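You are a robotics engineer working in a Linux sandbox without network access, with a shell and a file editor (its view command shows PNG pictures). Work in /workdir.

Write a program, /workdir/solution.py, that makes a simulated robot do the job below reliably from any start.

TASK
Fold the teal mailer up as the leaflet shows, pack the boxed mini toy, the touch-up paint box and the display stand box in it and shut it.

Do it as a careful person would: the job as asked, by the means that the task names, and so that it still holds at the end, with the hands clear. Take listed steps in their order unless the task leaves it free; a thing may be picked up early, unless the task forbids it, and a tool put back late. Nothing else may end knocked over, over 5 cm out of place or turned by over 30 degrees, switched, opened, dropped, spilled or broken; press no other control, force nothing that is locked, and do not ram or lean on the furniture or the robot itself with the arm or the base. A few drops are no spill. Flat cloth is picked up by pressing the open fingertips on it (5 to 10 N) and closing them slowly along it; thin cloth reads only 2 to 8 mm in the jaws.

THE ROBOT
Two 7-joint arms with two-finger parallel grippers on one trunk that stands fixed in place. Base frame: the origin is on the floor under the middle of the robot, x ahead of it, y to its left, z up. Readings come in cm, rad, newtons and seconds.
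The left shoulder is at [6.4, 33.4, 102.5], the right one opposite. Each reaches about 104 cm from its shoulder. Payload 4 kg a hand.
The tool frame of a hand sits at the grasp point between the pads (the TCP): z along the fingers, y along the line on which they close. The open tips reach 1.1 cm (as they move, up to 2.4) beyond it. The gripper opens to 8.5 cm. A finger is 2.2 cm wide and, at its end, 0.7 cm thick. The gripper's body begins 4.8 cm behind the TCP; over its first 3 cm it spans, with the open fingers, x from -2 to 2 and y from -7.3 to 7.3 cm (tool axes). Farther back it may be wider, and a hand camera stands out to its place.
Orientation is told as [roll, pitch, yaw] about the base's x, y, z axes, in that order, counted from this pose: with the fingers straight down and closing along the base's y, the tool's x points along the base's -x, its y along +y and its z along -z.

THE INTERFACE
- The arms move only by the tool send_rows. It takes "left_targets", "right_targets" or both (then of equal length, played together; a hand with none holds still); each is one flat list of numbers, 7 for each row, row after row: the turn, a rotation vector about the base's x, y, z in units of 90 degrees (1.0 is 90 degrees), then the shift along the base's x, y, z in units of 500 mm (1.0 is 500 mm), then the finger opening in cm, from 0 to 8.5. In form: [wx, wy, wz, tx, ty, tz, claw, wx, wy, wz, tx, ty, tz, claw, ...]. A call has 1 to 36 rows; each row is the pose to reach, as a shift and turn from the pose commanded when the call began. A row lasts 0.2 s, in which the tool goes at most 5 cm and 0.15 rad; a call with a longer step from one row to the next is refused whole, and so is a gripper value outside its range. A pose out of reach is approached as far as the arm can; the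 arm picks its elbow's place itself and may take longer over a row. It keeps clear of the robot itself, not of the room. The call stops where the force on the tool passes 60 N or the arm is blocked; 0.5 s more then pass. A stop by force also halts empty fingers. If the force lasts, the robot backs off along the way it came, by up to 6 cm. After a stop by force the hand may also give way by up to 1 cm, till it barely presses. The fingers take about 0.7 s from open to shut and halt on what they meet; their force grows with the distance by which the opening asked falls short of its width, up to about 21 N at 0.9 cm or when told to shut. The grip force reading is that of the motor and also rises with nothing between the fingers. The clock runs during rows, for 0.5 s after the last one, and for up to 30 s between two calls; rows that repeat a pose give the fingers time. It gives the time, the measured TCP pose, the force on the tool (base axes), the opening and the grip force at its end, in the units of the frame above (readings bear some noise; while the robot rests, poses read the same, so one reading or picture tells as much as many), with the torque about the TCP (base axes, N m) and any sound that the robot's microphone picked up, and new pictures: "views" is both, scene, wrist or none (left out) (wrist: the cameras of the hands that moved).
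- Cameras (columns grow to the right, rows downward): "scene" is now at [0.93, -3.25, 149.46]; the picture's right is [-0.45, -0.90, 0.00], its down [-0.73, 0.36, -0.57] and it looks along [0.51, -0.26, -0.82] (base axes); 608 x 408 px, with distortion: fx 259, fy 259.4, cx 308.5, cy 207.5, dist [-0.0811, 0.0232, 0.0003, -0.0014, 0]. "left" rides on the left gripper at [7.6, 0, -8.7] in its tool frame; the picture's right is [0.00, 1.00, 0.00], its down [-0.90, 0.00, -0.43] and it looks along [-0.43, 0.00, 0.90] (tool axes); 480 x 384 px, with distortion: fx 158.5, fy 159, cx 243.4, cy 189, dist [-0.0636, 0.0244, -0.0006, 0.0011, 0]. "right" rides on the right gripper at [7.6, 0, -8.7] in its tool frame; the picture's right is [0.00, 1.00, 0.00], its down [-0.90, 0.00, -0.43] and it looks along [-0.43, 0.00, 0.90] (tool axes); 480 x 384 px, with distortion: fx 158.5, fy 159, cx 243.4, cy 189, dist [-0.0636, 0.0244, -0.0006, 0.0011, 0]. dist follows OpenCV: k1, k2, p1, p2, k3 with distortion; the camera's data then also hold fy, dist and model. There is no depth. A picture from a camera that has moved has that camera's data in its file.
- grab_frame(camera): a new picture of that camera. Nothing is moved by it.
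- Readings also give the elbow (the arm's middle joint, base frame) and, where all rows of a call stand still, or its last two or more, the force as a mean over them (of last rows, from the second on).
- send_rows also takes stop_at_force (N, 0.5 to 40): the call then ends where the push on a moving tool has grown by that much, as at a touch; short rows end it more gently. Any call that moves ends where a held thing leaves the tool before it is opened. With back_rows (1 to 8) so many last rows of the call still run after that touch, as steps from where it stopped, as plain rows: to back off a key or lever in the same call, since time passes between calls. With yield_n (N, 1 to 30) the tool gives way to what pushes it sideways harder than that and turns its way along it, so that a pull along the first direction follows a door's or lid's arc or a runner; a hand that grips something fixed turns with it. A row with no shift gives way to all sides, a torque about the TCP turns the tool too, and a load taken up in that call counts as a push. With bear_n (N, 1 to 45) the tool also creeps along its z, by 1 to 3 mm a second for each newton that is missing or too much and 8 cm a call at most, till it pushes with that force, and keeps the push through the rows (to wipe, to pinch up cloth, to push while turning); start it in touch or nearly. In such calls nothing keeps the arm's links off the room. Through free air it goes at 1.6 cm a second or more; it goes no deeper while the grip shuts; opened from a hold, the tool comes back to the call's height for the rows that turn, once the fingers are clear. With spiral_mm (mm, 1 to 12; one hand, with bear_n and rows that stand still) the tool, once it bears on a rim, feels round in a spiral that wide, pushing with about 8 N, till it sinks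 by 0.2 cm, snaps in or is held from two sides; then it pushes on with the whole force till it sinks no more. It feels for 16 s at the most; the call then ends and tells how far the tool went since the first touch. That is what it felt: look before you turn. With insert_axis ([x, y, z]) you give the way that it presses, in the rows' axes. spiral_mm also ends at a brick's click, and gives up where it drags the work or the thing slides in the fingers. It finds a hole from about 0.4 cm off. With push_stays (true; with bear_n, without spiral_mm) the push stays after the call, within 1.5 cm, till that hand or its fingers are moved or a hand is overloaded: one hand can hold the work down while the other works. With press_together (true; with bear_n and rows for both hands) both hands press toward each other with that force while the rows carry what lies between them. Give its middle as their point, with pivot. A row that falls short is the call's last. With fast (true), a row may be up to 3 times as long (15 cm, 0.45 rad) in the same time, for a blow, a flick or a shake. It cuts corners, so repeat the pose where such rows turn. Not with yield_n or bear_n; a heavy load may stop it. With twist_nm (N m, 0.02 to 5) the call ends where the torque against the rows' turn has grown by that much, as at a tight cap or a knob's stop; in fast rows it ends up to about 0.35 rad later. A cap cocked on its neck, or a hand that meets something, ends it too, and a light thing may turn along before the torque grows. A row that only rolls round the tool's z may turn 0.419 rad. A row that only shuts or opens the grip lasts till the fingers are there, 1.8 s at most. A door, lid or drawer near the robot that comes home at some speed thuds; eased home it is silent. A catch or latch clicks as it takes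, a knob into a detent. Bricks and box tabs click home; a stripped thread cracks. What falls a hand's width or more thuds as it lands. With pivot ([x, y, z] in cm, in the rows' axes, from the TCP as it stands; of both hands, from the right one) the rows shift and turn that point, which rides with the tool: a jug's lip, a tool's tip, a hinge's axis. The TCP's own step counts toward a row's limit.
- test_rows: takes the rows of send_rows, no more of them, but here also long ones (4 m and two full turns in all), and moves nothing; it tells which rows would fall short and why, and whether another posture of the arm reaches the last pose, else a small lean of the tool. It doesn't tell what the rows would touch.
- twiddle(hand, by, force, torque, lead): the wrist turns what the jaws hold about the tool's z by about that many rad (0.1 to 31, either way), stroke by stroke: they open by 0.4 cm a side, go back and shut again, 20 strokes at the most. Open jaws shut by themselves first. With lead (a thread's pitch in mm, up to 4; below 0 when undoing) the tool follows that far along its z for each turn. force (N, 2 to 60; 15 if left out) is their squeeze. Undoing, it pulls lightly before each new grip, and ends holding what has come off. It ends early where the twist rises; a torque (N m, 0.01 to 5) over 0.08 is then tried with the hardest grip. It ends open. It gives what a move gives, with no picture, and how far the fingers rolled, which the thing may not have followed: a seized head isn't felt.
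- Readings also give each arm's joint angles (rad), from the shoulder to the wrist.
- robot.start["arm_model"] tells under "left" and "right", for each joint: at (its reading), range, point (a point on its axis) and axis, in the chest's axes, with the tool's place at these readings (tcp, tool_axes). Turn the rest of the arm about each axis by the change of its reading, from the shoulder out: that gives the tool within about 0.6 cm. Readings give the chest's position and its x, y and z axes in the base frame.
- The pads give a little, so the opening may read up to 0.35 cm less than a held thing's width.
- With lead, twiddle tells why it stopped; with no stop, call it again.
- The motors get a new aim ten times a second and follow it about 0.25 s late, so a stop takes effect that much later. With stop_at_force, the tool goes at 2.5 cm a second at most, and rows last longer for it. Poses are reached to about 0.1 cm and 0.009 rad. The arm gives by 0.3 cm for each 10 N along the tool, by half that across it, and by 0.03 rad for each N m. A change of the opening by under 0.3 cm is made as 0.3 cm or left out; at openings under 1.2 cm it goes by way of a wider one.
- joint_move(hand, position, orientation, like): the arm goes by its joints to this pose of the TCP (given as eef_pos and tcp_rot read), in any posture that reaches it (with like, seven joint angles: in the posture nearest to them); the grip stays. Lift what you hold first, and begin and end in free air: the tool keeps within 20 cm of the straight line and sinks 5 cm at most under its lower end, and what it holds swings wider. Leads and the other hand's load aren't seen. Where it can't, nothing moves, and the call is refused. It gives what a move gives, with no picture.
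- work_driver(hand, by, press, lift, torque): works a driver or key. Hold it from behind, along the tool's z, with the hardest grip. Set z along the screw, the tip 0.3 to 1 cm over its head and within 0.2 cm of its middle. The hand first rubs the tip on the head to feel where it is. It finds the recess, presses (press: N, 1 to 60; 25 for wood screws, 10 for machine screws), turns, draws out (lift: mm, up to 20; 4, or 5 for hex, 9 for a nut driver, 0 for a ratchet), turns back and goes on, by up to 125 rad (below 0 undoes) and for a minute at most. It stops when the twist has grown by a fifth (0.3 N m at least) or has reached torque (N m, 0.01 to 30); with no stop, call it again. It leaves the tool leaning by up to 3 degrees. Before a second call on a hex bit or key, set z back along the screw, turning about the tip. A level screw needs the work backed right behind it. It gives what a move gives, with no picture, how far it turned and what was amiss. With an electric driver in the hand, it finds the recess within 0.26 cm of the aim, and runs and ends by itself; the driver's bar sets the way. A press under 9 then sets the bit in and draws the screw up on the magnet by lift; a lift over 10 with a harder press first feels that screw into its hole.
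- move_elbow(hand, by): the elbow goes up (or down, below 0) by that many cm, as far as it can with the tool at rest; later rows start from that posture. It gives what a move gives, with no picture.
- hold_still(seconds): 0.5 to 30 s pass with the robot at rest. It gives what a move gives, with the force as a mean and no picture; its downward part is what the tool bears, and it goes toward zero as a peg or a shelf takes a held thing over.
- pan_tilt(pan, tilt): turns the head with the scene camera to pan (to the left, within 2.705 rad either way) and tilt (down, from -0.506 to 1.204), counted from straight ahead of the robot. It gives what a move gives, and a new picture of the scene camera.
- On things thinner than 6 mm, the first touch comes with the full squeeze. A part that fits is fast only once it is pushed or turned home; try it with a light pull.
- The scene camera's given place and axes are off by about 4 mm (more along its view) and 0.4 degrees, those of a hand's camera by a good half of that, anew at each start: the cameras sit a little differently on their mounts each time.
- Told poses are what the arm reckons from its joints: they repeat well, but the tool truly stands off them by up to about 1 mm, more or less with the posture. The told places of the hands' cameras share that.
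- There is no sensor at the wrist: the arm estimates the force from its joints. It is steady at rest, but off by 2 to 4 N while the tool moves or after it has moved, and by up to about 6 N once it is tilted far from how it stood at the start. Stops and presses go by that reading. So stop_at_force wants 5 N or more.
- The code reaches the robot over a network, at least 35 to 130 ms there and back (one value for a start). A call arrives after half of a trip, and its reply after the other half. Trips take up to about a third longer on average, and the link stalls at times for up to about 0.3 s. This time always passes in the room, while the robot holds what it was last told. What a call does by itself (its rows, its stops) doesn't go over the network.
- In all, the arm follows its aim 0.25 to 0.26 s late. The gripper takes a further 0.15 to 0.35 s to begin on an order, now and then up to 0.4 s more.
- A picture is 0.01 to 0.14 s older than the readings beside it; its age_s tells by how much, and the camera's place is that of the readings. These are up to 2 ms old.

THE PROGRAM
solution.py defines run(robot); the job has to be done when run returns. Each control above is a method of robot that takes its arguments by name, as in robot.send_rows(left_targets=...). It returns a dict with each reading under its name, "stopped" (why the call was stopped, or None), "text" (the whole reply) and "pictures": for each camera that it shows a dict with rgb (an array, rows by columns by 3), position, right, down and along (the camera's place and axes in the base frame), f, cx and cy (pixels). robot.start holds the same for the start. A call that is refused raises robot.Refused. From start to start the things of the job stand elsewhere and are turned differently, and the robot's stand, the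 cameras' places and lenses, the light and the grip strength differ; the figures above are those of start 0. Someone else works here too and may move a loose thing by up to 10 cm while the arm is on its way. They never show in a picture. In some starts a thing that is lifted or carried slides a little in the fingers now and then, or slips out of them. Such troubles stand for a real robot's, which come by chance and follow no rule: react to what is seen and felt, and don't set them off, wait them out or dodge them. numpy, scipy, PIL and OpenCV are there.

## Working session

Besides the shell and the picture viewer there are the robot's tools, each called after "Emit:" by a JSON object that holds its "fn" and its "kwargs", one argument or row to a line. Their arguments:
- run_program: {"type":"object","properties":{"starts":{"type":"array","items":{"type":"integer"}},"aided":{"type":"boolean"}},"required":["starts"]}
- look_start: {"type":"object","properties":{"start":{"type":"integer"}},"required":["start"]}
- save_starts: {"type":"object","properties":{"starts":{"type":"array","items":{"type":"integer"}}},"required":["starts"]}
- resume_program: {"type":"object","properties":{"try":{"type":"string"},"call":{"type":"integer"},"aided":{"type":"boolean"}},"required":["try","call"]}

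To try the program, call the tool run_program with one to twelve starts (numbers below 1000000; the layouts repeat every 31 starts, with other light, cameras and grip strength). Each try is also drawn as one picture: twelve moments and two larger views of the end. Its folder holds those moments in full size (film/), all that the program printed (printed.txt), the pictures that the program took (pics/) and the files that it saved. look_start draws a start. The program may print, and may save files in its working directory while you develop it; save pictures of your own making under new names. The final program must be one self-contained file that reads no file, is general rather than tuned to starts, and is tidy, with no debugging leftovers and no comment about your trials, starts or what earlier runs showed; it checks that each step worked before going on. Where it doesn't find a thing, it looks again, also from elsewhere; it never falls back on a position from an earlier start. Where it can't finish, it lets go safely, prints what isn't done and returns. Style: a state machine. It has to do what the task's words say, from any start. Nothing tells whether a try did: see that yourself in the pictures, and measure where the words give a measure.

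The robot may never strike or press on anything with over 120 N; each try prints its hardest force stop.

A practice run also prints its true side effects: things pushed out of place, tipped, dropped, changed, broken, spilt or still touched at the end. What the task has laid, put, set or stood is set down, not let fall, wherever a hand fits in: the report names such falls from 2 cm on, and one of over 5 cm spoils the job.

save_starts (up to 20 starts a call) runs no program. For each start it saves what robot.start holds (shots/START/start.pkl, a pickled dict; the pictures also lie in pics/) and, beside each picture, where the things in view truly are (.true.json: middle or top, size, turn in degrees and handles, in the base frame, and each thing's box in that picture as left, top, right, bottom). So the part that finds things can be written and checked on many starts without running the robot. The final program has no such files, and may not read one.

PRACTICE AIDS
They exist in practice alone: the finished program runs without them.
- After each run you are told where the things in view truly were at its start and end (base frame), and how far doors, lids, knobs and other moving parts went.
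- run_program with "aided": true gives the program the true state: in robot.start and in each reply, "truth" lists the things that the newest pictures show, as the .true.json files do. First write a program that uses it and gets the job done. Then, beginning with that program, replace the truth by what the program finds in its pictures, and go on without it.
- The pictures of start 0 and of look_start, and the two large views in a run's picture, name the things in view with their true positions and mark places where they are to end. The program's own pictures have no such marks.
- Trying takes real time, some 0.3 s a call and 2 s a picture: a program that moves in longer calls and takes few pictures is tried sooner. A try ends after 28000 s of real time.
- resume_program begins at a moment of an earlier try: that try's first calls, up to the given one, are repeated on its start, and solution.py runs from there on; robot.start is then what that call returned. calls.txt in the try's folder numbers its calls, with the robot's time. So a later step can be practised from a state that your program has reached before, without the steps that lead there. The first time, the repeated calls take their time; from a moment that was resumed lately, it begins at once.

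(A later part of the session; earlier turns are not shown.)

```bash
cd /workdir; cat src/a_geom.py src/b_vision.py
```

```text
"""Fold the teal mailer as its leaflet shows, pack the three small boxes in it and shut it.

Lengths are in cm and angles in degrees. The mailer's frame has its origin on the table under the
middle of the base, x to the right and y toward the lid. A side is +1 (right) or -1 (left) and
names both a side of the mailer and the hand that works there.
"""
import re
from collections import Counter, namedtuple
from contextlib import suppress
from functools import partial
from itertools import product

import cv2
import numpy as np
from scipy.optimize import least_squares, minimize
from scipy.spatial.transform import Rotation

TABLE_Z = 74.0
SIDES = (1, -1)
HAND = {1: 'right', -1: 'left'}
CAMERAS = ('scene', 'right', 'left')
ITEMS = {'boxed mini toy': (4.2, 7.5, 2.6),
         'touch-up paint box': (3.6, 7.0, 1.8),
         'display stand box': (3.6, 5.0, 1.6)}


class Trouble(Exception):
    """A step did not go as it should."""


# ---------------------------------------------------------------- geometry

def vec(*values):
    return np.array(values if len(values) > 1 else values[0], float)


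def cos(angle):
    return np.cos(np.radians(angle))


def sin(angle):
    return np.sin(np.radians(angle))


def wrap(angle):
    return (angle + 180) % 360 - 180


def bearing(v):
    return np.degrees(np.arctan2(v[1], v[0]))


def length(v):
    return np.linalg.norm(v, axis=-1)


def turn(axis, angle):
    """Rotation matrix about a unit axis."""
    x, y, z = axis
    k = np.array([[0, -z, y], [z, 0, -x], [-y, x, 0]])
    return np.eye(3) + sin(angle) * k + (1 - cos(angle)) * k @ k


def rx(angle):
    return turn((1, 0, 0), angle)


def ry(angle):
    return turn((0, 1, 0), angle)


def rz(angle):
    return turn((0, 0, 1), angle)


def rotvec(matrix):
    return Rotation.from_matrix(matrix).as_rotvec()


def box_corners(low, high):
    return vec(list(product(*zip(low, high))))


def box_distance(points, low, high):
    """Signed distance of points from an axis-parallel box."""
    gap = np.maximum(np.subtract(low, points), np.subtract(points, high))
    return length(np.maximum(gap, 0)) + np.minimum(gap.max(axis=-1), 0)


# A hand's pose: the point between its fingertips, its axes and its opening.
Pose = namedtuple('Pose', 'p R w')


class Frame:
    """A place and heading on the table top."""

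    def __init__(self, x, y, yaw):
        self.x, self.y, self.yaw = x, y, yaw
        self.origin = vec(x, y, TABLE_Z)
        self.R = rz(yaw)

    def to_base(self, points):
        return np.asarray(points, float) @ self.R.T + self.origin

    def from_base(self, points):
        return (np.asarray(points, float) - self.origin) @ self.R

    def place(self, pose):
        return Pose(self.to_base(pose.p), self.R @ pose.R, pose.w)

    def local(self, pose):
        return Pose(self.from_base(pose.p), self.R.T @ pose.R, pose.w)

    def moved(self, dx, dy, dyaw=0):
        return Frame(*self.to_base((dx, dy, 0))[:2], self.yaw + dyaw)

    def toward(self, other, share):
        x, y, _ = self.origin + share * (other.origin - self.origin)
        return Frame(x, y, self.yaw + share * wrap(other.yaw - self.yaw))

    def apart(self, other, radius=10):
        """How far a point at this radius goes from one frame to the other, at most."""
        return length(self.origin - other.origin) + radius * np.radians(abs(wrap(self.yaw - other.yaw)))


# ---------------------------------------------------------------- the mailer

def rectangle(x0, x1, y0, y1):
    return [(x0, y0), (x1, y0), (x1, y1), (x0, y1)]


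def cut_blank():
    """For each panel: its parent, a point of its crease, the way it points from there, its outline."""
    flap = [(7.7, 24.3), (7.7, 28.5), (7.2, 29.5), (6.2, 29.9)]
    wing = [(8.2, 12.5), (9.9, 13.1), (11.5, 14.4), (12.8, 16.1), (13.6, 17.9), (13.6, 21.6), (8.2, 23.5)]
    ear = [(9, 6.45), (14.7, 6.45), (14.7, 10.75), (12, 12.25), (9, 12.25)]
    panels = {'base': (None, None, None, rectangle(-9.3, 9.3, -6.15, 6.15)),
              'front': ('base', (0, -6.15), (0, -1), rectangle(-9, 9, -12.4, -6.15)),
              'back': ('base', (0, 6.15), (0, 1), rectangle(-9, 9, 6.15, 12.4)),
              'lid': ('back', (0, 12.4), (0, 1), rectangle(-8.2, 8.2, 12.4, 24.3)),
              'flap': ('lid', (0, 24.3), (0, 1), flap + [(-x, y) for x, y in flap[::-1]])}
    for s in SIDES:
        for name, parent, x, outline in (
                ('front ear', 'front', 9, [(x, -y) for x, y in ear]),
                ('back ear', 'back', 9, ear),
                ('outer', 'base', 9.3, rectangle(9.3, 15.65, -6.15, 6.15)),
                ('top', ('outer', s), 15.65, rectangle(15.65, 16.3, -5.9, 5.9)),
                ('inner', ('top', s), 16.3, [(16.3, -5.8), (22.52, -5.6), (22.52, 5.6), (16.3, 5.8)]),
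                ('wing', 'lid', 8.2, wing)):
            panels[name, s] = (parent, (s * x, 0), (s, 0), vec(outline) * (s, 1))
    return {name: (*panel[:3], np.c_[panel[3], np.full(len(panel[3]), HALF_CARD)])
            for name, panel in panels.items()}


HALF_CARD = 0.125
PANELS = cut_blank()


def fold(angles):
    """The outlines of all panels, in the mailer's frame, with the creases at these angles.
    With 'rocked', the blank lies on its back wall and lid, and its base stands off the table."""
    rock, back = rx(-angles.get('back', 0) * angles.get('rocked', 0)), vec(0, 6.15, HALF_CARD)
    placed, outlines = {None: (rock, back - rock @ back)}, {}
    for name, (parent, hinge, way, outline) in PANELS.items():
        R, t = placed[parent]
        if angles.get(name):
            point, bend = vec(*hinge, HALF_CARD), turn((way[1], -way[0], 0), angles[name])
            R, t = R @ bend, t + R @ (point - bend @ point)
        placed[name] = R, t
        outlines[name] = outline @ R.T + t
    return outlines


def cover(outline, step=1.0):
    """Points all over a convex outline."""
    middle, points = outline.mean(axis=0), []
    rings = int(length(outline - middle).max() / step / 1.5) + 1
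    for ring in np.arange(1, rings + 1) / rings:
        corners = middle + ring * (outline - middle)
        for a, b in zip(corners, np.roll(corners, -1, axis=0)):
            points.append(np.linspace(a, b, int(length(b - a) / step) + 1, endpoint=False))
    return np.vstack(points + [middle])


def item_corners(size):
    return box_corners((-size[0] / 2, -size[1] / 2, 0), (size[0] / 2, size[1] / 2, size[2]))


# ---------------------------------------------------------------- the robot's body

READING_AXES = np.diag([-1.0, 1.0, -1.0])
FINGERS_DOWN = np.diag([1.0, -1.0, -1.0])
WRIST_BEHIND_TCP = 31.0
REACH = (25.5, 72.5)
EASY_POSTURE = vec(-0.5, 0.6, -0.7, 1.8, -0.3, 0.9, 1.0)


def tip_length(width):
    """How far the fingertips stand out beyond the TCP."""
    return np.sqrt(5.715 ** 2 - (min(width, 8.5) / 2 - 0.51) ** 2) - 3.215


def tool_axes(roll_pitch_yaw):
    return Rotation.from_euler('xyz', roll_pitch_yaw).as_matrix() @ READING_AXES


def aim(camera, toward=0, lean=0, side=1):
    """Fingers down with the camera on that bearing, then the wrist leant over toward a bearing.
    For side -1 it is the mirror image."""
    if side < 0:
        camera, toward = 180 - camera, 180 - toward
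    return turn((-sin(toward), cos(toward), 0), lean) @ rz(camera) @ FINGERS_DOWN


def unaim(R):
    """The camera's bearing and the lean, as a level vector, of a hand's axes."""
    toward, lean = bearing(-R[:, 2]), np.degrees(np.arccos(np.clip(-R[2, 2], -1, 1)))
    return bearing(turn((-sin(toward), cos(toward), 0), -lean) @ R[:, 0]), lean * vec(cos(toward), sin(toward))


def wrist_of(pose):
    return pose.p - pose.R[:, 2] * (WRIST_BEHIND_TCP + tip_length(pose.w))


def hand_boxes(width):
    """Boxes around the parts of a hand, in tool axes from the fingertips: (lows, highs)."""
    half, parts = width / 2, []
    for x, y0, y1, u0, u1 in ((1.1, half, half + 0.7, 0, 0.7), (1.1, half, half + 1.3, 0.7, 4),
                              (2, half, min(7.3, half + 3.3), 4, 5.6),
                              (2, 0.6 * half, np.clip(half + 3.3, 4.9, 7.3), 5.6, 7.2)):
        parts += [(-x, x, y0, y1, u0, u1), (-x, x, -y1, -y0, u0, u1)]
    knuckle = 6.3 + min(1, half / 3)
    parts += [(-2, 2, -knuckle, knuckle, 7.2, 11), (-3.75, 3.75, -4.2, 4.2, 9, 15), (-6, -3, -2.5, 2.5, 10, 15),
              (3, 9.5, -2.3, 2.3, 10, 14), (0, 8, -4.5, 4.5, 15, 19.5), (-4.5, 4.5, -4.5, 4.5, 15, 35)]
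    x0, x1, y0, y1, u0, u1 = vec(parts).T
    return np.c_[x0, y0, -u1], np.c_[x1, y1, -u0]


BOX_GRID = vec(list(product((0, 0.5, 1), (0, 0.5, 1), (0, 0.25, 0.5, 0.75, 1))))


def hand_points(pose):
    """Points on each box of a hand: boxes by points by 3."""
    low, high = hand_boxes(pose.w)
    return (low[:, None] + BOX_GRID * (high - low)[:, None]) @ pose.R.T + pose.p


def hand_gap(pose, points):
    local = (points - pose.p) @ pose.R
    local = local[length(local + (0, 0, 15)) < 28]
    return box_distance(local[:, None], *hand_boxes(pose.w)).min() if len(local) else 20.0


def load_gap(pose, points):
    """How far points are from an item in the fingers, however it is turned."""
    offset = points - pose.p
    return np.maximum(length(offset[:, :2]) - 4.3, np.abs(offset[:, 2]) - 1.5).min()


class Arm:
    """Kinematics of one arm, in the base frame."""

    def __init__(self, start, hand):
        model, chest = start['arm_model'][hand], vec(start['chest position'])
        self.zero = vec(model['at'])
        self.low, self.high = vec(model['range']).T
        self.points = vec(model['point']) + chest
        self.axes = vec(model['axis']) / length(vec(model['axis']))[:, None]
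        self.tcp = vec(model['tcp']) + chest
        self.R = tool_axes(start[hand + '_tcp_rot'])
        self.shoulder = self.points[1]

    def forward(self, joints):
        """The TCP, the tool's axes, and each joint's place and axis."""
        R, t, places, axes = np.eye(3), np.zeros(3), [], []
        for point, axis, angle in zip(self.points, self.axes, np.degrees(joints - self.zero)):
            places.append(R @ point + t)
            axes.append(R @ axis)
            step = turn(axis, angle)
            R, t = R @ step, t + R @ (point - step @ point)
        return R @ self.tcp + t, R @ self.R, vec(places), vec(axes)

    def inverse(self, pose, joints, like=EASY_POSTURE):
        """Joint angles for a pose, going on from the given ones, and the error that is left."""
        goal, joints = pose.p - pose.R[:, 2] * tip_length(pose.w), vec(joints)
        for attempt in range(25):
            tcp, R, places, axes = self.forward(joints)
            error = np.r_[(goal - tcp) / 30, rotvec(pose.R @ R.T)]
            if attempt and np.abs(error).max() < 2e-3:
                break
            jacobian = np.vstack([np.cross(axes, tcp - places).T / 30, axes.T])
            ease = 0.1 * (like - joints) * (0, 0, 1, 0, 0.5, 0, 0.2) * (attempt < 3)
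            step = ease + jacobian.T @ np.linalg.solve(jacobian @ jacobian.T + 2e-3 * np.eye(6), error - jacobian @ ease)
            joints += step / max(1, np.abs(step).max() / 0.4)
            joints[1::2] = np.clip(joints[1::2], self.low[1::2], self.high[1::2])
        return joints, np.abs(error).max()

    def strain(self, poses, joints=None):
        """How far the wrist's rolling joints come into the last part of their range, on the way through poses."""
        if joints is None:
            joints = self.inverse(poses[0], self.inverse(poses[0], EASY_POSTURE)[0])[0]
            joints = np.radians(wrap(np.degrees(joints)))
        strains = []
        for pose in poses:
            joints = self.inverse(pose, joints)[0]
            strains.append(max(0, abs(joints[6]) - 2.7, abs(joints[4]) - 2.7))
        return strains

    def best_posture(self, poses, table):
        """Joint angles for the first pose from which the arm can follow all poses with the most to spare."""
        options = []
        for swivel in (0, -0.4, -0.8, -1.2):
            track = [EASY_POSTURE]
            for pose in poses[:1] * 8 + poses:
                track.append(self.inverse(pose, track[-1], np.r_[0, 0, swivel, track[-1][3:]])[0])
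            elbow_room = min(table.gap(self.forward(joints)[2][3]) for joints in track[9:]) - 12
            for flip in (0, 1):
                path = vec(track[9:]) * (1, 1, 1, 1, 1, 1 - 2 * flip, 1) + flip * np.pi * vec(0, 0, 0, 0, 1, 0, 1)
                path -= 2 * np.pi * np.round((path.max(axis=0) + path.min(axis=0)) / (4 * np.pi))
                spare = np.delete(self.high - np.abs(path), 3, axis=1).min()
                options.append((min(spare, np.abs(path[:, 5]).min() + 0.3, elbow_room / 10) + 0.1 * swivel, path[0]))
        return max(options, key=lambda option: option[0])[1]

    def links(self, joints, count=10):
        """Points along the upper arm and the forearm."""
        places = self.forward(vec(joints))[2]
        return np.vstack([np.linspace(places[1], places[3], count), np.linspace(places[3], places[5], count)])

    def forearm_gap(self, pose, points):
        """About how far points are from the forearm, with the elbow up."""
        wrist = wrist_of(pose)
        span, (upper, lower) = length(wrist - self.shoulder), length(np.diff(self.points[1::2], axis=0))
        along = (wrist - self.shoulder) / span
        up = vec(0, 0, 1) - along * along[2]
        foot = (span ** 2 + upper ** 2 - lower ** 2) / (2 * span)
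        elbow = self.shoulder + foot * along + 0.8 * np.sqrt(max(0, upper ** 2 - foot ** 2)) * up / length(up)
        share = np.clip((points - wrist) @ (elbow - wrist) / length(elbow - wrist) ** 2, 0, 1)
        return length(points - wrist - share[:, None] * (elbow - wrist)).min() - 6

    def margin(self, wrists):
        """How far these places of the wrist lie inside the arm's reach."""
        distance = length(wrists - self.shoulder)
        return np.minimum(distance - REACH[0], REACH[1] - distance)


# ---------------------------------------------------------------- seeing

def swell(mask, radius):
    return cv2.dilate(mask.astype(np.uint8), np.ones((2 * radius + 1,) * 2, np.uint8)) > 0


def blobs(mask):
    """The connected parts of a mask, largest first."""
    _, labels, stats, _ = cv2.connectedComponentsWithStats(mask.astype(np.uint8))
    return [labels == i + 1 for i in np.argsort(-stats[1:, cv2.CC_STAT_AREA])[:12]]


def shrink(mask, radius):
    return ~swell(~mask, radius)


def enclosed(mask):
    """A mask with its narrow gaps closed and its holes filled."""
    closed = shrink(swell(mask, 2), 2).astype(np.uint8)
    rims = cv2.findContours(closed, cv2.RETR_EXTERNAL, cv2.CHAIN_APPROX_SIMPLE)[0]
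    return cv2.drawContours(closed, rims, -1, 1, cv2.FILLED) > 0


class View:
    """A picture freed of distortion, with its camera and the part of it that the robot may hide."""

    def __init__(self, picture, robot_boxes, camera='scene', mount=np.zeros(6)):
        self.K = vec((picture['f'], 0, picture['cx']), (0, picture.get('fy', picture['f']), picture['cy']), (0, 0, 1))
< truncated lines 374-470 >
...eights > 0.3)).sum()
        return shared / max(1, shared + wrong), (mask & (np.abs(self.weights) > 0.1)).sum() / max(1, mask.sum())


def climb(score, start, steps, rounds=(1, 0.25)):
    """The values near the given ones that score best."""
    best, steps = vec(start), vec(steps)
    for size in rounds:
        simplex = np.vstack([np.zeros(len(best)), np.eye(len(best))]) * size
        best = best + steps * minimize(lambda x: -score(best + steps * x), simplex[0], method='Nelder-Mead',
                                       options=dict(initial_simplex=simplex, xatol=0.03, fatol=0.5,
                                                    maxfev=70 * len(best))).x
    return best


def mailer_outlines(frame, angles):
    return [frame.to_base(outline) for outline in fold(angles).values()]


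def mailer_matches(views, frame, angles, leaflet, room, zoom):
    points = np.vstack(list(fold(angles).values()))
    around = frame.to_base(box_corners(points.min(axis=0) - (room, room, 0), points.max(axis=0) + room))
    box = all(angles.get(('inner', s)) for s in SIDES)
    return [Match(view, view.mailer_weights(leaflet, box), around, zoom) for view in views]


def fit_mailer(matches, frame, angles, creases=(), fixed=False):
    """Refines the mailer's place, unless it is fixed, and the angles of the named creases."""
    def state(values):
        place = frame if fixed else Frame(*values[len(creases):])
        return place, {**angles, **dict(zip(creases, values))}

    def score(values):
        outlines = mailer_outlines(*state(values))
        return sum(m.score(outlines) for m in matches) - 0.5 * np.sum(((values - start) / steps) ** 2)

    start = vec([angles.get(c, 0) for c in creases] + [frame.x, frame.y, frame.yaw] * (not fixed))
    steps = vec([6] * len(creases) + [0.8, 0.8, 3] * (not fixed))
    return state(climb(score, start, steps))


def ear_angles(views, frame, angles):
    """An ear over its strip leaves the mailer's outline as it is, but card that stands is darker than card that lies."""
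    def standing(change):
        return [frame.to_base(outline) for name, outline in fold({**angles, **change}).items() if outline[:, 2].max() > 3]
    matches, flat = [], [frame.to_base(fold(angles)['inner', s]) for s in SIDES]
    for view in views:
        teal = view.teal()
        lying = view.value[view.region(flat) & teal]
        if len(lying) > 50:
            weights = np.clip((0.72 - view.value / np.median(lying)) / 0.15, -1, 1)
            weights = np.where(teal, weights, np.where(view.hidden, 0, -1)).astype(np.float32)
            matches.append(Match(view, weights, np.vstack(standing({}) + flat), 1))
    return {ear: max(range(100, -31, -10), key=lambda angle: sum(m.score(standing({ear: angle})) for m in matches))
            for ear in product(('front ear', 'back ear'), SIDES)}


def search_mailer(view, frames, angles, leaflet):
    """The best of many places for the mailer, refined."""
    matches = mailer_matches([view], frames[0], angles, leaflet, 35, 1)
    shape = list(fold(angles).values())
    ranked = sorted(frames, key=lambda f: -matches[0].score([f.to_base(o) for o in shape]))
    fits = [fit_mailer(matches, frame, angles)[0] for frame in ranked[:3]]
    return max(fits, key=lambda f: matches[0].score(mailer_outlines(f, angles)))


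def find_blank(view):
    """The flat blank's place, wherever it is in the view, or None."""
    parts = blobs(view.teal())
    if not parts or parts[0].sum() < 1500:
        return None
    x, y, _ = view.lift(parts[0]).mean(axis=0)
    frames = [Frame(x + dx, y + dy, yaw).moved(0, -4.5)
              for yaw in range(-180, 180, 10) for dx, dy in product((0, -4, 4), repeat=2)]
    frame = search_mailer(view, frames, {}, None)
    match = Match(view, np.minimum(view.mailer_weights(), 1.0 * swell(parts[0], 2)).astype(np.float32),
                  np.vstack(mailer_outlines(frame, {})), 1)
    fit, in_sight = match.agreement(mailer_outlines(frame, {}))
    return frame if fit > 0.8 and in_sight > 0.4 else None


def blank_rim():
    """Points along the outer edge of the flat blank, and the outward direction at each."""
    outlines, rim = [outline[:, :2].astype(np.float32) for outline in fold({}).values()], []
    for outline in outlines:
        for a, b in zip(outline, np.roll(outline, -1, axis=0)):
            outward = vec(b[1] - a[1], a[0] - b[0]) / length(b - a)
            outward *= np.sign(outward @ (a - outline.mean(axis=0)))
            rim += [((*point, 0), (*outward, 0)) for point in np.linspace(a, b, int(length(b - a) / 0.7) + 2)[1:-1]
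                    if max(cv2.pointPolygonTest(o, (point + outward).tolist(), True) for o in outlines) < -0.8]
    return vec(rim).transpose(1, 0, 2)


def trace_rim(view, frame, points, outward):
    """The rim's points that a view shows, the pixels where it shows them and the outward direction there."""
    facing = ((frame.from_base(view.position) - points) * outward).sum(axis=1) > 0
    points = points + np.outer(~facing, (0, 0, 2 * HALF_CARD))
    pixels, beyond, along = (view.project(frame.to_base(points + 0.2 * way)) for way in (0, outward, outward @ rz(90)))
    across = (along - pixels)[:, ::-1] * (1, -1) / length(along - pixels)[:, None]
    across *= np.sign((across * (beyond - pixels)).sum(axis=1))[:, None]
    line = (pixels[:, None] + np.linspace(-4, 4, 17)[:, None] * across[:, None]).astype(np.float32)
    shade, teal, hidden = (cv2.remap(layer.astype(np.float32), line, None, cv2.INTER_LINEAR, borderValue=1) for layer in (
        view.rgb[..., 1] - view.rgb[..., 0], view.teal(), view.hidden | (view.value == 0)))
    good = (teal[:, :2].min(axis=1) == 1) & (teal[:, -2:].max(axis=1) == 0) & (hidden.max(axis=1) == 0)
    inner, outer = shade[good, :2].mean(axis=1, keepdims=True), shade[good, -2:].mean(axis=1, keepdims=True)
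    offset = np.clip((shade[good] - outer) / (inner - outer), 0, 1).sum(axis=1, keepdims=True) / 2 - 4.25
    return points[good], pixels[good] + offset * across[good], across[good]


def tune_cameras(views, frame):
    """How each camera really sits on its mount, and where the flat blank is, from all views of it together."""
    rim, doubt = blank_rim(), np.outer((1, 0.6, 0.6), (0.4, 0.4, 0.7, 0.4, 0.4, 0.4))

    def settle(values):
        mounts = dict(zip(CAMERAS, values[4:].reshape(3, 6) * doubt))
        for view in views:
            view.remount(mounts[view.camera])
        return mounts, frame.moved(*values[:3])

    def errors(values):
        place = settle(values)[1]
        return np.concatenate([values[3:]] + [
            np.tanh(((view.project(place.to_base(points)) - pixels) * across).sum(axis=1) + 0.3 * values[3])
            for view, (points, pixels, across) in zip(views, traces)])
    found = np.zeros(22)
    for _ in range(4):
        traces = [trace_rim(view, settle(found)[1], *rim) for view in views]
        found = least_squares(errors, found, max_nfev=8).x
    return settle(found)


class Table:
    """The wooden table and the leaflet on it, in a frame at its front left corner."""

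    THICKNESS = 2.5
    LEAFLET_WIDTH, LEAFLET_DEPTH, LEAFLET_HEIGHT, LEAFLET_LEAN = 42, 15.5, 28.5, 17

    def __init__(self, view, blank):
        near = swell(view.region(mailer_outlines(blank, {})), 4)
        wood = swell(shrink(view.wood(), 1), 1)
        parts = [part for part in blobs(wood) if (part & near).any()]
        if not parts:
            raise Trouble('the table is not in sight')
        points = view.lift(np.any(parts, axis=0))
        points = points[length(points - blank.origin) < 65]
        self.frame = Frame(0, 0, self.heading(points, blank.yaw))
        local, eye = self.frame.from_base(points), self.frame.from_base(view.position)
        low, high = np.percentile(local, (0.1, 99.9), axis=0)
        low += np.maximum(low - eye, 0) * self.THICKNESS / eye[2]
        high -= np.maximum(eye - high, 0) * self.THICKNESS / eye[2]
        self.frame = self.frame.moved(*low[:2])
        self.width, self.depth = (high - low)[:2]
        self.find_leaflet(view)

    @staticmethod
    def heading(points, near):
        """The heading for which the most of the table's outline runs along the front and the sides."""
        hull = cv2.convexHull(points[:, :2].astype(np.float32))[:, 0]
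        rim = np.vstack([np.linspace(a, b, int(length(b - a) * 2) + 1) for a, b in zip(hull, np.roll(hull, -1, 0))])

        def support(yaw):
            x, y = (rim @ rz(yaw)[:2, :2]).T
            return np.exp(-np.min([x - x.min(), x.max() - x, y - y.min(), y.max() - y], axis=0)).sum()
        return max(near + np.arange(-45, 45, 0.5), key=support)

    def find_leaflet(self, view):
        """The leaflet is a board that leans back; it shows white where the table would show wood."""
        def board(x, foot, height):
            return self.frame.to_base([(x + end * self.LEAFLET_WIDTH / 2, foot + along * sin(self.LEAFLET_LEAN),
                                        along * cos(self.LEAFLET_LEAN)) for end in SIDES for along in (0, height)])

        def score(values):
            return match.score([board(*values, self.LEAFLET_HEIGHT)]) - 2 * abs(values[0] - self.width / 2) - 2 * values[1]
        wood = view.wood()
        white = (view.saturation < 0.33) & (view.value > 0.8 * np.median(view.value[wood])) & ~view.hidden
        top = self.frame.to_base(box_corners((0, 0, 0), (self.width, self.depth, 0)))
        match = Match(view, ((1.0 * white - wood) * view.region([top])).astype(np.float32), top, 2)
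        start = max(product(self.width / 2 + np.arange(-6, 7, 2), self.depth * np.arange(0.6, 0.9, 0.02)), key=score)
        self.leaflet_x, self.leaflet_foot = climb(score, start, (1, 1))
        self.leaflet = board(self.leaflet_x, self.leaflet_foot - 1, self.LEAFLET_HEIGHT + 2)

    def inside(self, points):
        """How far points lie inside the table's free top."""
        x, y, _ = np.moveaxis(self.frame.from_base(points), -1, 0)
        return np.min([x, self.width - x, y, self.leaflet_foot + 8 - y], axis=0)

    def gap(self, points):
        """How far points are from the leaflet and from the wall behind the table."""
        x, y, z = np.moveaxis(self.frame.from_base(points) - (self.leaflet_x, self.leaflet_foot, 0), -1, 0)
        outside = np.stack([np.abs(x) - self.LEAFLET_WIDTH / 2, z * sin(self.LEAFLET_LEAN) - y * cos(self.LEAFLET_LEAN),
                            z - self.LEAFLET_HEIGHT], axis=-1)
        return np.minimum(box_distance(outside, -100, 0), self.LEAFLET_DEPTH - y) - 0.7


Found = namedtuple('Found', 'frame size quality in_sight close_up', defaults=[False])


def item_patches(view, name, allowed, height):
    """The parts of a view that may show an item. Print and glare cut its colour up, so patches that lie
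    close are taken together, both without and with the pale spots that touch them."""
    colour, span = shrink(swell(view.item_colour(name), 1), 1), length(vec(ITEMS[name]))
    pale = (view.saturation < view.wood_colour()[1] - 0.1) & ~view.teal()
    labellings = [cv2.connectedComponents((colour | (pale & (view.value > least))).astype(np.uint8))[1]
                  for least in (0.85, 0.7, 0.4)]
    patches = [(patch, view.lift(patch, height)) for patch in blobs(colour)]
    patches = [(patch, points.mean(axis=0)) for patch, points in patches if len(points) > 15]
    patches = [(patch, middle) for patch, middle in patches if allowed(middle)]
    for first, middle in patches:
        joined = np.any([patch for patch, other in patches
                         if length(other - middle) < 0.55 * ITEMS[name][1] and patch.sum() > 0.12 * first.sum()], axis=0)
        yield joined
        for labels in labellings:
            grown = np.isin(labels, labels[joined])
            if 1.03 < grown.sum() / joined.sum() < 15 and length(view.lift(grown, height) - middle).max() < 1.3 * span:
                joined = grown
                yield joined


def find_item(view, name, allowed, floor=0.0):
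    """Where an item lies in a view, flat or on its side, among the places that pass the test 'allowed'; or None."""
    (width, depth, height), hidden, results = ITEMS[name], view.hidden | swell(view.teal(), 1), []
    for patch in item_patches(view, name, allowed, floor + height / 2):
        x, y, _ = view.lift(patch, floor + height / 2).mean(axis=0)
        solid = np.zeros(patch.shape, np.uint8)
        cv2.fillConvexPoly(solid, cv2.convexHull(cv2.findNonZero(patch.astype(np.uint8))), 1)
        weights = cv2.GaussianBlur(np.where(hidden, solid, 2.0 * solid - 1).astype(np.float32), (0, 0), 0.7)
        match = Match(view, weights, Frame(x, y, 0).to_base(box_corners((-8, -8, 0), (8, 8, 6))), 3)
        for size, doubt in (((width, depth, height), 1), ((height, depth, width), 0.85)):
            corners = item_corners(size) + (0, 0, floor)

            def outline(values):
                blur = np.clip(values[3], -0.15, 0.35) * np.sign(corners - corners.mean(axis=0))
                return [Frame(*values[:3]).to_base(corners + blur)]

            def score(values):
                return match.score(outline(values))
            best = climb(score, max(((x, y, yaw, 0.1) for yaw in range(0, 180, 10)), key=score), (0.6, 0.6, 10, 0.15))
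            fit, in_sight = match.agreement(outline(best))
            results.append(Found(Frame(*best[:3]), size, fit * doubt, in_sight))
    best = max(results, key=lambda found: found.quality * found.in_sight, default=None)
    return best if best and best.quality > 0.55 else None


def trust(found):
    return found.quality * min(1, found.in_sight / 0.88) if found else 0


def fit_top(view, found):
    """Refines an item's place, seen from close by, by the edges of its top, which shade and glare don't shift.
    The worse its colour has shown it, the wider the search."""
    corners = item_corners(found.size)[[1, 3, 7, 5]]
    edges = list(zip(corners, np.roll(corners, -1, axis=0)))
    rim = np.vstack([np.linspace(a, b, 24)[2:-2] for a, b in edges])
    outward = np.repeat([(a + b) * (1, 1, 0) / length((a + b)[:2]) for a, b in edges], 20, axis=0)

    def contrast(shifts, yaw):
        points = [(rim + way * outward) @ rz(yaw).T + shifts[:, None] for way in (-0.13, 0.13)]
        inner, outer = (cv2.remap(view.rgb, view.project(found.frame.to_base(p)).astype(np.float32), None, cv2.INTER_LINEAR)
                        for p in points)
        return 10 * np.sqrt(length(inner - outer)).sum(axis=1)
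    reach, swing = (0.75, 12) if found.quality > 0.85 else (2.1, 54)
    grid = vec(list(product(*[np.arange(-reach, reach + 0.1, 0.15)] * 2, [0])))
    yaws = np.arange(-swing, swing + 1, 3)
    scores = vec([contrast(grid, yaw) for yaw in yaws])
    turned, shifted = np.unravel_index(scores.argmax(), scores.shape)
    best = climb(lambda values: contrast(vec([(*values[:2], 0)]), values[2])[0],
                 (*grid[shifted, :2], yaws[turned]), (0.1, 0.1, 1.5))
    return found._replace(frame=found.frame.moved(*best))
```

```bash
cd /workdir; sed -n 20,135p src/b_vision.py
```

```text
    """A mask with its narrow gaps closed and its holes filled."""
    closed = shrink(swell(mask, 2), 2).astype(np.uint8)
    rims = cv2.findContours(closed, cv2.RETR_EXTERNAL, cv2.CHAIN_APPROX_SIMPLE)[0]
    return cv2.drawContours(closed, rims, -1, 1, cv2.FILLED) > 0


class View:
    """A picture freed of distortion, with its camera and the part of it that the robot may hide."""

    def __init__(self, picture, robot_boxes, camera='scene', mount=np.zeros(6)):
        self.K = vec((picture['f'], 0, picture['cx']), (0, picture.get('fy', picture['f']), picture['cy']), (0, 0, 1))
        self.camera, self.told = camera, (vec(picture['position']), vec(picture['right'], picture['down'], picture['along']))
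        self.remount(mount)
        rgb = cv2.undistort(np.ascontiguousarray(picture['rgb'], np.uint8), self.K, vec(picture.get('dist', [0] * 5)))
        self.rgb = cv2.GaussianBlur(rgb.astype(np.float32), (0, 0), 0.6)
        self.hue, self.saturation, self.value = cv2.split(cv2.cvtColor(self.rgb / 255, cv2.COLOR_RGB2HSV))
        self.hidden = self.region(robot_boxes) | swell(self.value < 0.17, 1)

    def remount(self, mount):
        """Puts the camera off its told place by a shift and a turn, both in its own axes."""
        position, axes = self.told
        self.position, self.axes = position + mount[:3] @ axes, Rotation.from_rotvec(np.radians(mount[3:])).as_matrix() @ axes

    def project(self, points):
        local = (points - self.position) @ self.axes.T
        local[..., 2] = np.maximum(local[..., 2], 0.5)
        return (local @ self.K.T)[..., :2] / local[..., 2:]

    def lift(self, mask, height=0.0):
        """Where the pixels of a mask lie, if they show something at this height over the table."""
        rays = np.c_[columns, rows, np.ones(len(rows))] @ np.linalg.inv(self.K).T @ self.axes
        rays = rays[rays[:, 2] < -0.1]
        return self.position + rays * ((TABLE_Z + height - self.position[2]) / rays[:, 2:])

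    def region(self, solids):
        """The pixels that these convex solids, given by their corners, cover."""
        mask = np.zeros(self.value.shape, np.uint8)
        for corners in solids:
            if ((corners - self.position) @ self.axes[2]).min() > 1.5:
                cv2.fillConvexPoly(mask, cv2.convexHull(np.round(self.project(corners)).astype(np.int32)), 1)
        return mask > 0

    def teal(self):
        red, green, blue = cv2.split(self.rgb)
        return (green - red > 0.14 * (green + red) + 2) & (blue > red)

    def wood(self):
        return (self.hue > 22) & (self.hue < 44) & (self.saturation > 0.44) & (self.value > 0.4) & ~self.hidden

    def mailer_weights(self, leaflet=None, box=False):
        """For each pixel, from 1 (shows the mailer) through 0 (can't tell) to -1 (doesn't).
        Once the mailer is a box, its contents and the print on its lid don't speak against it."""
        teal = self.teal()
        shade = self.rgb[..., 1] - self.rgb[..., 0]
        high, low = (f(shade, np.ones((5, 5), np.uint8)) for f in (cv2.dilate, cv2.erode))
        ramp = np.clip((2 * shade - high - low) / (high - low + 1) * 1.5, -1, 1)
        weights = np.where(swell(teal, 1) & swell(~teal, 2), ramp, 2.0 * teal - 1)
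        weights[self.hidden & (weights < 0)] = 0
        if box:
            weights[shrink(enclosed(teal), 1) & (weights < 0)] = 0
        if leaflet is not None:
            weights[self.region([leaflet]) & (weights > 0)] *= 0.25
        return weights.astype(np.float32)

    def wood_colour(self):
        wood = self.wood()
        return (np.median(self.hue[wood]), np.median(self.saturation[wood])) if wood.sum() > 200 else (32, 0.57)

    def item_colour(self, name):
        """The pixels of an item's colour, which is judged against the wood of the table."""
        hue, saturation = self.wood_colour()
        if name == 'touch-up paint box':
            return (self.hue > 250) & (self.hue < 335) & (self.saturation > 0.2) & (self.value > 0.15)
        if name == 'display stand box':
            return (self.hue > hue + 6.5) & (self.hue < 66) & (self.saturation > saturation - 0.12) & (self.value > 0.3)
        redder = (self.saturation - saturation) / 0.2 + np.minimum((hue - self.hue) / 6, 1)
        return (self.hue > 8) & (self.hue < hue - 1) & (redder > 0.95) & (self.value > 0.3)


class Match:
    """Scores outlines in space by how well they cover what a view shows of a thing."""

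    def __init__(self, view, weights, around, zoom):
        self.view, self.zoom = view, zoom
        pixels, size = view.project(around), vec(weights.shape[::-1])
        self.corner = np.clip(pixels.min(axis=0) - 4, 0, size - 2).astype(int)
        end = np.clip(pixels.max(axis=0) + 4, self.corner + 2, size).astype(int)
        crop = weights[self.corner[1]:end[1], self.corner[0]:end[0]]
        self.weights = cv2.resize(crop, None, fx=zoom, fy=zoom, interpolation=cv2.INTER_LINEAR)

    def draw(self, outlines):
        mask = np.zeros(self.weights.shape, np.uint8)
        pixels = (self.view.project(np.vstack(outlines)) - self.corner + 0.5) * self.zoom - 0.5
        pixels = np.round(np.clip(pixels, -5000, 5000) * 16).astype(np.int32)
        for part in np.split(pixels, np.cumsum([len(o) for o in outlines])[:-1]):
            cv2.fillConvexPoly(mask, cv2.convexHull(part), 1, cv2.LINE_8, 4)
        return mask

    def score(self, outlines):
        mask = self.draw(outlines)
        return cv2.mean(self.weights, mask)[0] * cv2.countNonZero(mask) / self.zoom ** 2

    def agreement(self, outlines):
        """Shared area over joint area of the outlines and the thing seen, and how much of them is in sight."""
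        mask, seen = self.draw(outlines) > 0, self.weights > 0.1
        shared = (mask & seen).sum()
        wrong = (mask & (self.weights < -0.3)).sum() + (~mask & (self.weights > 0.3)).sum()
        return shared / max(1, shared + wrong), (mask & (np.abs(self.weights) > 0.1)).sum() / max(1, mask.sum())


def climb(score, start, steps, rounds=(1, 0.25)):
    """The values near the given ones that score best."""
    best, steps = vec(start), vec(steps)
    for size in rounds:
        simplex = np.vstack([np.zeros(len(best)), np.eye(len(best))]) * size
```

```bash
cd /workdir; cat src/c_moves.py
```

```text
# ---------------------------------------------------------------- the moves, in the mailer's frame
# Folded card springs back by over a third, so each crease is bent well past square and held there.

# A finger's way round a crease, the seconds that it stays, and its way back.
Stroke = namedtuple('Stroke', 'side out seconds back')
# Fingertips that pin the card to the table, and how far they are sent into it.
Pin = namedtuple('Pin', 'side pose depth')

UPRIGHT_GRIP = aim(90, -90, 22)
LID_HINGE = vec(0, 6.275, 6.375)
LID_LENGTH = 11.9


def edge_at(point, R, width=0, across=0, along=0):
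    """The pose that puts an edge of the fingertips, so far off in the tool's x and y, at a point."""
    return Pose(vec(point) - R[:, 0] * across - R[:, 1] * along, R, width)


def lowest_edge_at(point, R, width=0):
    return edge_at(point, R, width, -1.1 * np.sign(R[2, 0]) * (abs(R[2, 0]) > 0.05))


def raised(pose, height):
    return pose._replace(p=pose.p + (0, 0, height))


def drawn_back(pose):
    """A pose from which the hand's camera sees, between the open fingers, what they are about to touch."""
    return pose._replace(p=pose.p - 4 * pose.R[:, 2] + (0, 0, 1.5))


def pin_for_drag(s, width):
    return Pin(s, lowest_edge_at((4 * s, 3, 0), aim(180, 0, 35, s), width), 0.6)


def pin_back_wall(s):
    return Pin(s, lowest_edge_at((4 * s, 10.2, 0), aim(90, 0, 35, s)), 1.8)


def pin_base(s):
    return Pin(s, lowest_edge_at((3.7 * s, 3.7, 0), aim(180, 0, 40, s)), 1.8)


def pin_side(s, x=19.2, toward=-40):
    return Pin(s, lowest_edge_at((x * s, 0, 0), aim(toward + 180, toward, 30, s), 6.5), 1.8)


def pin_by_ears(s):
    return pin_side(s, 17, 0)


def swing_stroke(s):
    """Gets under the overhanging front edge and swings the base up, which breaks the back crease."""
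    R = aim(90, -90, 25)

    def at(angle, radius=17):
        return edge_at((5 * s, 6.15 - radius * cos(angle), 0.13 + radius * sin(angle)), R, across=1.1)
    out = [edge_at((5 * s, -14, -2.8), R, across=1.1), at(-9.5, 17.6), at(-3, 17.4), at(5, 17.3)]
    return Stroke(s, out + [at(a) for a in (15, 30, 45, 60, 68)], 4, [at(a) for a in (60, 45, 30, 15)] + [at(15, 22)])


def front_stroke(s, start=0, most=150):
    """Gets under the overhanging front wall, or behind it if it is up already, and bends it over."""
    R = aim(90, -90, 25)

    def at(angle, radius=5):
        y, z = -6.15 - radius * cos(angle) - 0.13 * sin(angle), 0.13 + radius * sin(angle) - 0.13 * cos(angle)
        return edge_at((np.interp(angle, (20, 70), (5, 3.6)) * s, y, z), R, across=1.1)
    if start < 35:
        out = [edge_at((5 * s, -14, -2.8), R, across=1.1), at(-29, 5.9), at(-10, 5.3), at(5, 5.2), at(20, 5.1)]
    else:
        out = [at(start - 22, 8.5), at(start - 22)]
    out += [at(a) for a in (45, 70, 90, 115, 130, most) if a > start - 20]
    return Stroke(s, out, 7, [at(a) for a in (125, 105, 85, 65)] + [at(60, 9)])


def behind_wing(s, angle, radius=14):
    point = (11.7 * s, 6.15 + radius * cos(angle) + 0.9 * sin(angle), radius * sin(angle) - 0.2 * cos(angle))
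    return edge_at(point, aim(180, 0, 28, s), across=1.1)


def back_stroke(s, start, most=165):
    """Raises the back wall by the lid's wing, slides down onto the wall itself and bends it over."""
    def on_wall(angle, x, radius):
        point = (x * s, 6.85 + radius * cos(angle) + 0.13 * sin(angle), radius * sin(angle) - 0.13 * cos(angle))
        return edge_at(point, aim(180, 25, 25, s), across=-1.1)
    out = [behind_wing(s, start - 8, 17.5)] + [behind_wing(s, a) for a in np.linspace(start - 8, 118, 8)]
    out += [on_wall(128, 11, 13), on_wall(136, 7.5, 11), on_wall(142, 5, 8), on_wall(146, 4, 5.5), on_wall(most, 4, 5.5)]
    back = [on_wall(146, 4, 5.5), on_wall(138, 5, 8), on_wall(130, 7.5, 11), on_wall(122, 11, 13)]
    return Stroke(s, out, 7, back + [behind_wing(s, a) for a in (110, 95, 80, 70)] + [behind_wing(s, 70, 18)])


def nudge_stroke(s, start):
    """Sets the back wall square again after its ears have pushed it out."""
    out = [behind_wing(s, start - 10, 18), behind_wing(s, start - 10), behind_wing(s, 85), behind_wing(s, 94)]
    return Stroke(s, out, 2, [behind_wing(s, 72), behind_wing(s, 72, 18)])


def ear_stroke(s, wall, wall_angle=85):
    """Sweeps an ear round its crease. At the back the hand leans far, to keep clear of the lid and its wing."""
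    hinge, inward = 6.2 + 1.8 * cos(wall_angle), np.interp(wall_angle, (88, 96), (0, 4.5))

    def at(angle, radius=4.2):
        x, y = (9 + radius * cos(angle)) * s, hinge - radius * sin(angle)
        if wall == 'front':
            return Pose(vec(x, -y, 2.8), aim(180, 0, 5, s), 0)
        toward, lean, z = (np.interp(angle, (0, 45, 95), steps) for steps in (
            (-10, -35, -68), (55, 50 + inward, 43 + inward), (3.2, 3.6, 3.9)))
        return Pose(vec(x, y, z), aim(toward + 180, toward, lean, s), 0)
    out = [at(-38, 9), at(-60, 6.6), at(-30, 4.6), at(0, 4.4)] if wall == 'back' else [at(-46, 6.4), at(-27, 5.3), at(0, 4.7)]
    out += [at(20, 4.4)] + [at(a) for a in (45, 70, 95, 115, 133)]
    return Stroke(s, out, 5, [at(a) for a in (115, 95, 70, 45)] + [at(30, 7)])


def wing_stroke(s, start=0):
    def at(angle, radius=4.3):
        toward = np.interp(angle, (30, 60, 90, 115, 138), (0, -10, -25, -42, -60))
        return Pose(vec((8.2 + radius * cos(angle)) * s, 6.5 - radius * sin(angle), 11.3), aim(150, toward, 55, s), 0)
    behind = min(-32, start - 22)
    out = [at(behind + 7, 8.5), at(behind, 4.9)] + [at(a) for a in (-10, 15, 40, 65, 90, 105, 120, 135)]
    return Stroke(s, out, 5, [at(a) for a in (115, 95, 75, 55)] + [at(50, 8)])


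def on_front_wall(s, width=0, y=-6.25, lean=36):
    return Pose(vec(3.7 * s, y, 4.0), aim(180, 0, lean, s), width)


def tipped(s, angle, pivot):
    """The grip on the front wall, with the blank tipped about a line on that hand's side."""
    pose, R, line = on_front_wall(s), ry(angle * s), vec(pivot * s, 0, 0)
    return Pose(line + R @ (pose.p - line), R @ pose.R, 0)


def side_finger(s, x, z, width=0, outward=10, forward=22):
    return edge_at((x * s, 0, z), ry(outward * s) @ aim(90, -90, forward), width, along=-s * width / 2)


def raising_paths(s):
    """A finger's ways to go under a side's flat strip, to lift it and to stand it up."""
    def lifting(angle, outward, forward, radius=11.4):
        x, z = 9.3 + radius * cos(angle) + 0.9 * sin(angle), radius * sin(angle) - 0.6 * cos(angle)
        return side_finger(s, x, z, 0, outward, forward)
    return ([side_finger(s, 26, 2, 0, 40, 0), side_finger(s, 21.3, 1.8, 0, 40, 0)],
            [lifting(15, 40, 0, 11.8), lifting(25, 40, 0, 11.6)],
            [lifting(*a) for a in ((35, 40, 4), (45, 40, 8), (60, 33, 14), (75, 22, 19), (92, 10, 22))])


def rolling_path(s, start=105):
    """One finger rolls the inner wall in over the ears while the other comes down outside."""
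    def at(angle):
        x = 9 + 4.8 * cos(angle) + (0.825 if angle < 180 else 0.125) * sin(angle)
        width = np.clip(9.5 - x + min(1.3, (270 - angle) / 40), 0.9, 6.6)
        return side_finger(s, x, 6.4 + 4.8 * sin(angle) - 0.15 * cos(angle), width)
    return [at(a) for a in range(start, 256, 15)] + [on_side_wall(s, 1.5)]


def second_rolling_path(s):
    """The outer finger stands up a strip that has sprung open, with the inner one high over it, and rolls it in."""
    def at(x, z, outward, width):
        return edge_at((x * s, 0, z), ry(outward * s) @ aim(90, -90, 24), width, along=s * width / 2)
    return [at(18, 3.4, 45, 8.4), at(9.4, 3.4, 45, 8.4), at(9.4, 3.8, 30, 7), at(9.4, 4.1, 18, 5.5),
            at(9.4, 4.2, 10, 5), *rolling_path(s, 210)]


def on_side_wall(s, width, rock=0):
    return Pose(vec(8.98 * s, 0, 2), ry(rock * s) @ UPRIGHT_GRIP, width)


def over_side_wall(s, z):
    return lowest_edge_at((8.6 * s, 0, z), UPRIGHT_GRIP)


def on_side_top(s, z):
    """One fingertip on top of a side wall, clear of the lid."""
    R = aim(90, 0, 40, s)
    return edge_at((9.15 * s, -2, z), R, 3, along=1.5 * np.sign(R[2, 1]))


def on_lid(lid, distance):
    return LID_HINGE + distance * vec(0, -sin(lid), cos(lid))


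def on_flap(lid, flap, distance):
    return on_lid(lid, LID_LENGTH) + distance * vec(0, -sin(lid + flap), cos(lid + flap))


def flap_grip(s, lid, flap, width=0, distance=2.6):
    return Pose(on_flap(lid, flap, distance) + (3.5 * s, 0, 0), rx(lid + flap) @ aim(180, 0, 30, s), width)


def flap_path(s, start=0):
    return [flap_grip(s, -flap / 12, flap) for flap in np.linspace(start, 92, 7)]


def tuck_paths(s, start=0):
    """One finger bends the flap in and the other brings the lid down, till the flap is behind the
    front wall; then the second finger alone presses the lid home."""
    def both(lid, flap, lean=0, width=None, distance=3.2):
        front = on_flap(lid, flap, distance) + HALF_CARD * vec(0, cos(lid + flap), sin(lid + flap))
        across, normal = vec(0, cos(lean), sin(lean)), vec(0, cos(lid), sin(lid))
        width = width or ((LID_HINGE - front) @ normal + HALF_CARD) / (across @ normal)
        return Pose(front + across * width / 2 + (3 * s, 0, 0), rx(lean) @ aim(180, 0, 0, s), width)

    def level(y, lean, width):
        return Pose(vec(3 * s, y, 7.05) + width / 2 * vec(0, cos(lean), sin(lean)), rx(lean) @ aim(180, 0, 0, s), width)

    def rear(lid, distance):
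        point = on_lid(lid, distance) + HALF_CARD * vec(0, cos(lid), sin(lid)) + (3 * s, 0, 0)
        return Pose(point - 4 * vec(0, cos(10), sin(10)), rx(10) @ aim(180, 0, 0, s), 8)
    bend = [both(start + lid, flap, 0, width, distance) for lid, flap, width, distance in (
        (-5, 20, 6, 7), (0, 32, 6, 4.2), (1, 52, 6, 4.3), (6, 62, 6, 4.3), (9, 80, 5.5, 4), (10, 100, 4.5, 3.6))]
    lower = [both(lid, 110) for lid in np.linspace(start + 14, 45, 4)] + [both(55, 110, 3), both(62, 110, 9)]
    enter = [both(67, 108, 13), both(71, 106, 16), level(-5.4, 9, 5.7), level(-5.7, 2, 6)]
    return bend + lower, enter, [level(-8, 2, 8), rear(86, 7.7), rear(90, 8), rear(92, 8)]


def on_shut_lid(s, z):
    return Pose(vec(3 * s, -4, z), aim(180, 0, 0, s), 0)


def lid_stroke(s, start, flap):
    """Gets under the flap of a lid that is half shut and stands it up again."""
    def at(lid, x=6, below=1.2):
        point = on_flap(lid, flap, 3.3) - below * vec(0, cos(lid + flap), sin(lid + flap))
        return Pose(point + (x * s, 0, 0), aim(180, 0, 46, s), 0)
    first = min(start + 10, 66)
    out = [at(first, 12)] + [at(lid) for lid in np.linspace(first, -14, 8)]
    return Stroke(s, out, 4, [at(0), at(20, 6, 2), at(20, 13, 2)])


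def in_mailer(x, z, width=0, y=0.1):
    return Pose(vec(x, y, z), UPRIGHT_GRIP, width)


def poses_of(*parts):
    """(side, pose) for all poses of strokes, pins and (side, poses) pairs."""
    poses = []
    for part in parts:
        if isinstance(part, Stroke):
            poses += [(part.side, pose) for pose in part.out + part.back]
        elif isinstance(part, Pin):
            poses.append((part.side, part.pose))
        else:
            poses += [(part[0], pose) for pose in part[1]]
    return poses


def front_work(s):
    return poses_of(swing_stroke(s), front_stroke(s), pin_back_wall(-s), pin_base(-s))


def back_work(s):
    return poses_of(back_stroke(s, 25), nudge_stroke(s, 78), pin_side(-s))


def ear_work(s):
    return poses_of(ear_stroke(s, 'back'), ear_stroke(s, 'front'), pin_by_ears(-s))


def roll_work(s):
    return poses_of((s, sum(raising_paths(s), []) + rolling_path(s)), (-s, [on_front_wall(-s)]))


def pack_work(s):
    return poses_of((s, [in_mailer(x, z, 4) for x, z in ((-2.5, 1), (2.5, 1), (0, 10))]))


def wing_work(s):
    return poses_of(wing_stroke(s), (-s, [on_front_wall(-s)]))


def flap_work(s):
    return poses_of((s, [flap_grip(s, 0, 0, 5, 8)] + flap_path(s)), (-s, [on_front_wall(-s)]))


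def tuck_work(s):
    return poses_of((s, sum(tuck_paths(s), [])), (-s, [on_side_top(-s, 6)]))


def reopening_work(s):
    return poses_of(lid_stroke(s, 55, 55), (-s, [on_side_top(-s, 6)]))


# A work, the sides that it may be done from, and how far out the other side has to lie on the table for it.
Step = namedtuple('Step', 'work sides strip', defaults=(SIDES, 0))

BACK_STEP = Step(back_work, SIDES, 19.8)
EAR_STEP, ROLL_STEP = ({s: Step(work, (s,), 17.6) for s in SIDES} for work in (ear_work, roll_work))
WALL_STEPS = [BACK_STEP, EAR_STEP[1], EAR_STEP[-1], ROLL_STEP[-1], ROLL_STEP[1]]
LID_STEPS = [Step(wing_work, (s,)) for s in SIDES] + [Step(flap_work), Step(tuck_work)]


def following(steps):
    """The steps to keep in mind when the mailer is moved for these."""
    return WALL_STEPS[WALL_STEPS.index(steps[-1]) + 1:][:1] if steps[-1] in WALL_STEPS[:-1] else LID_STEPS
```

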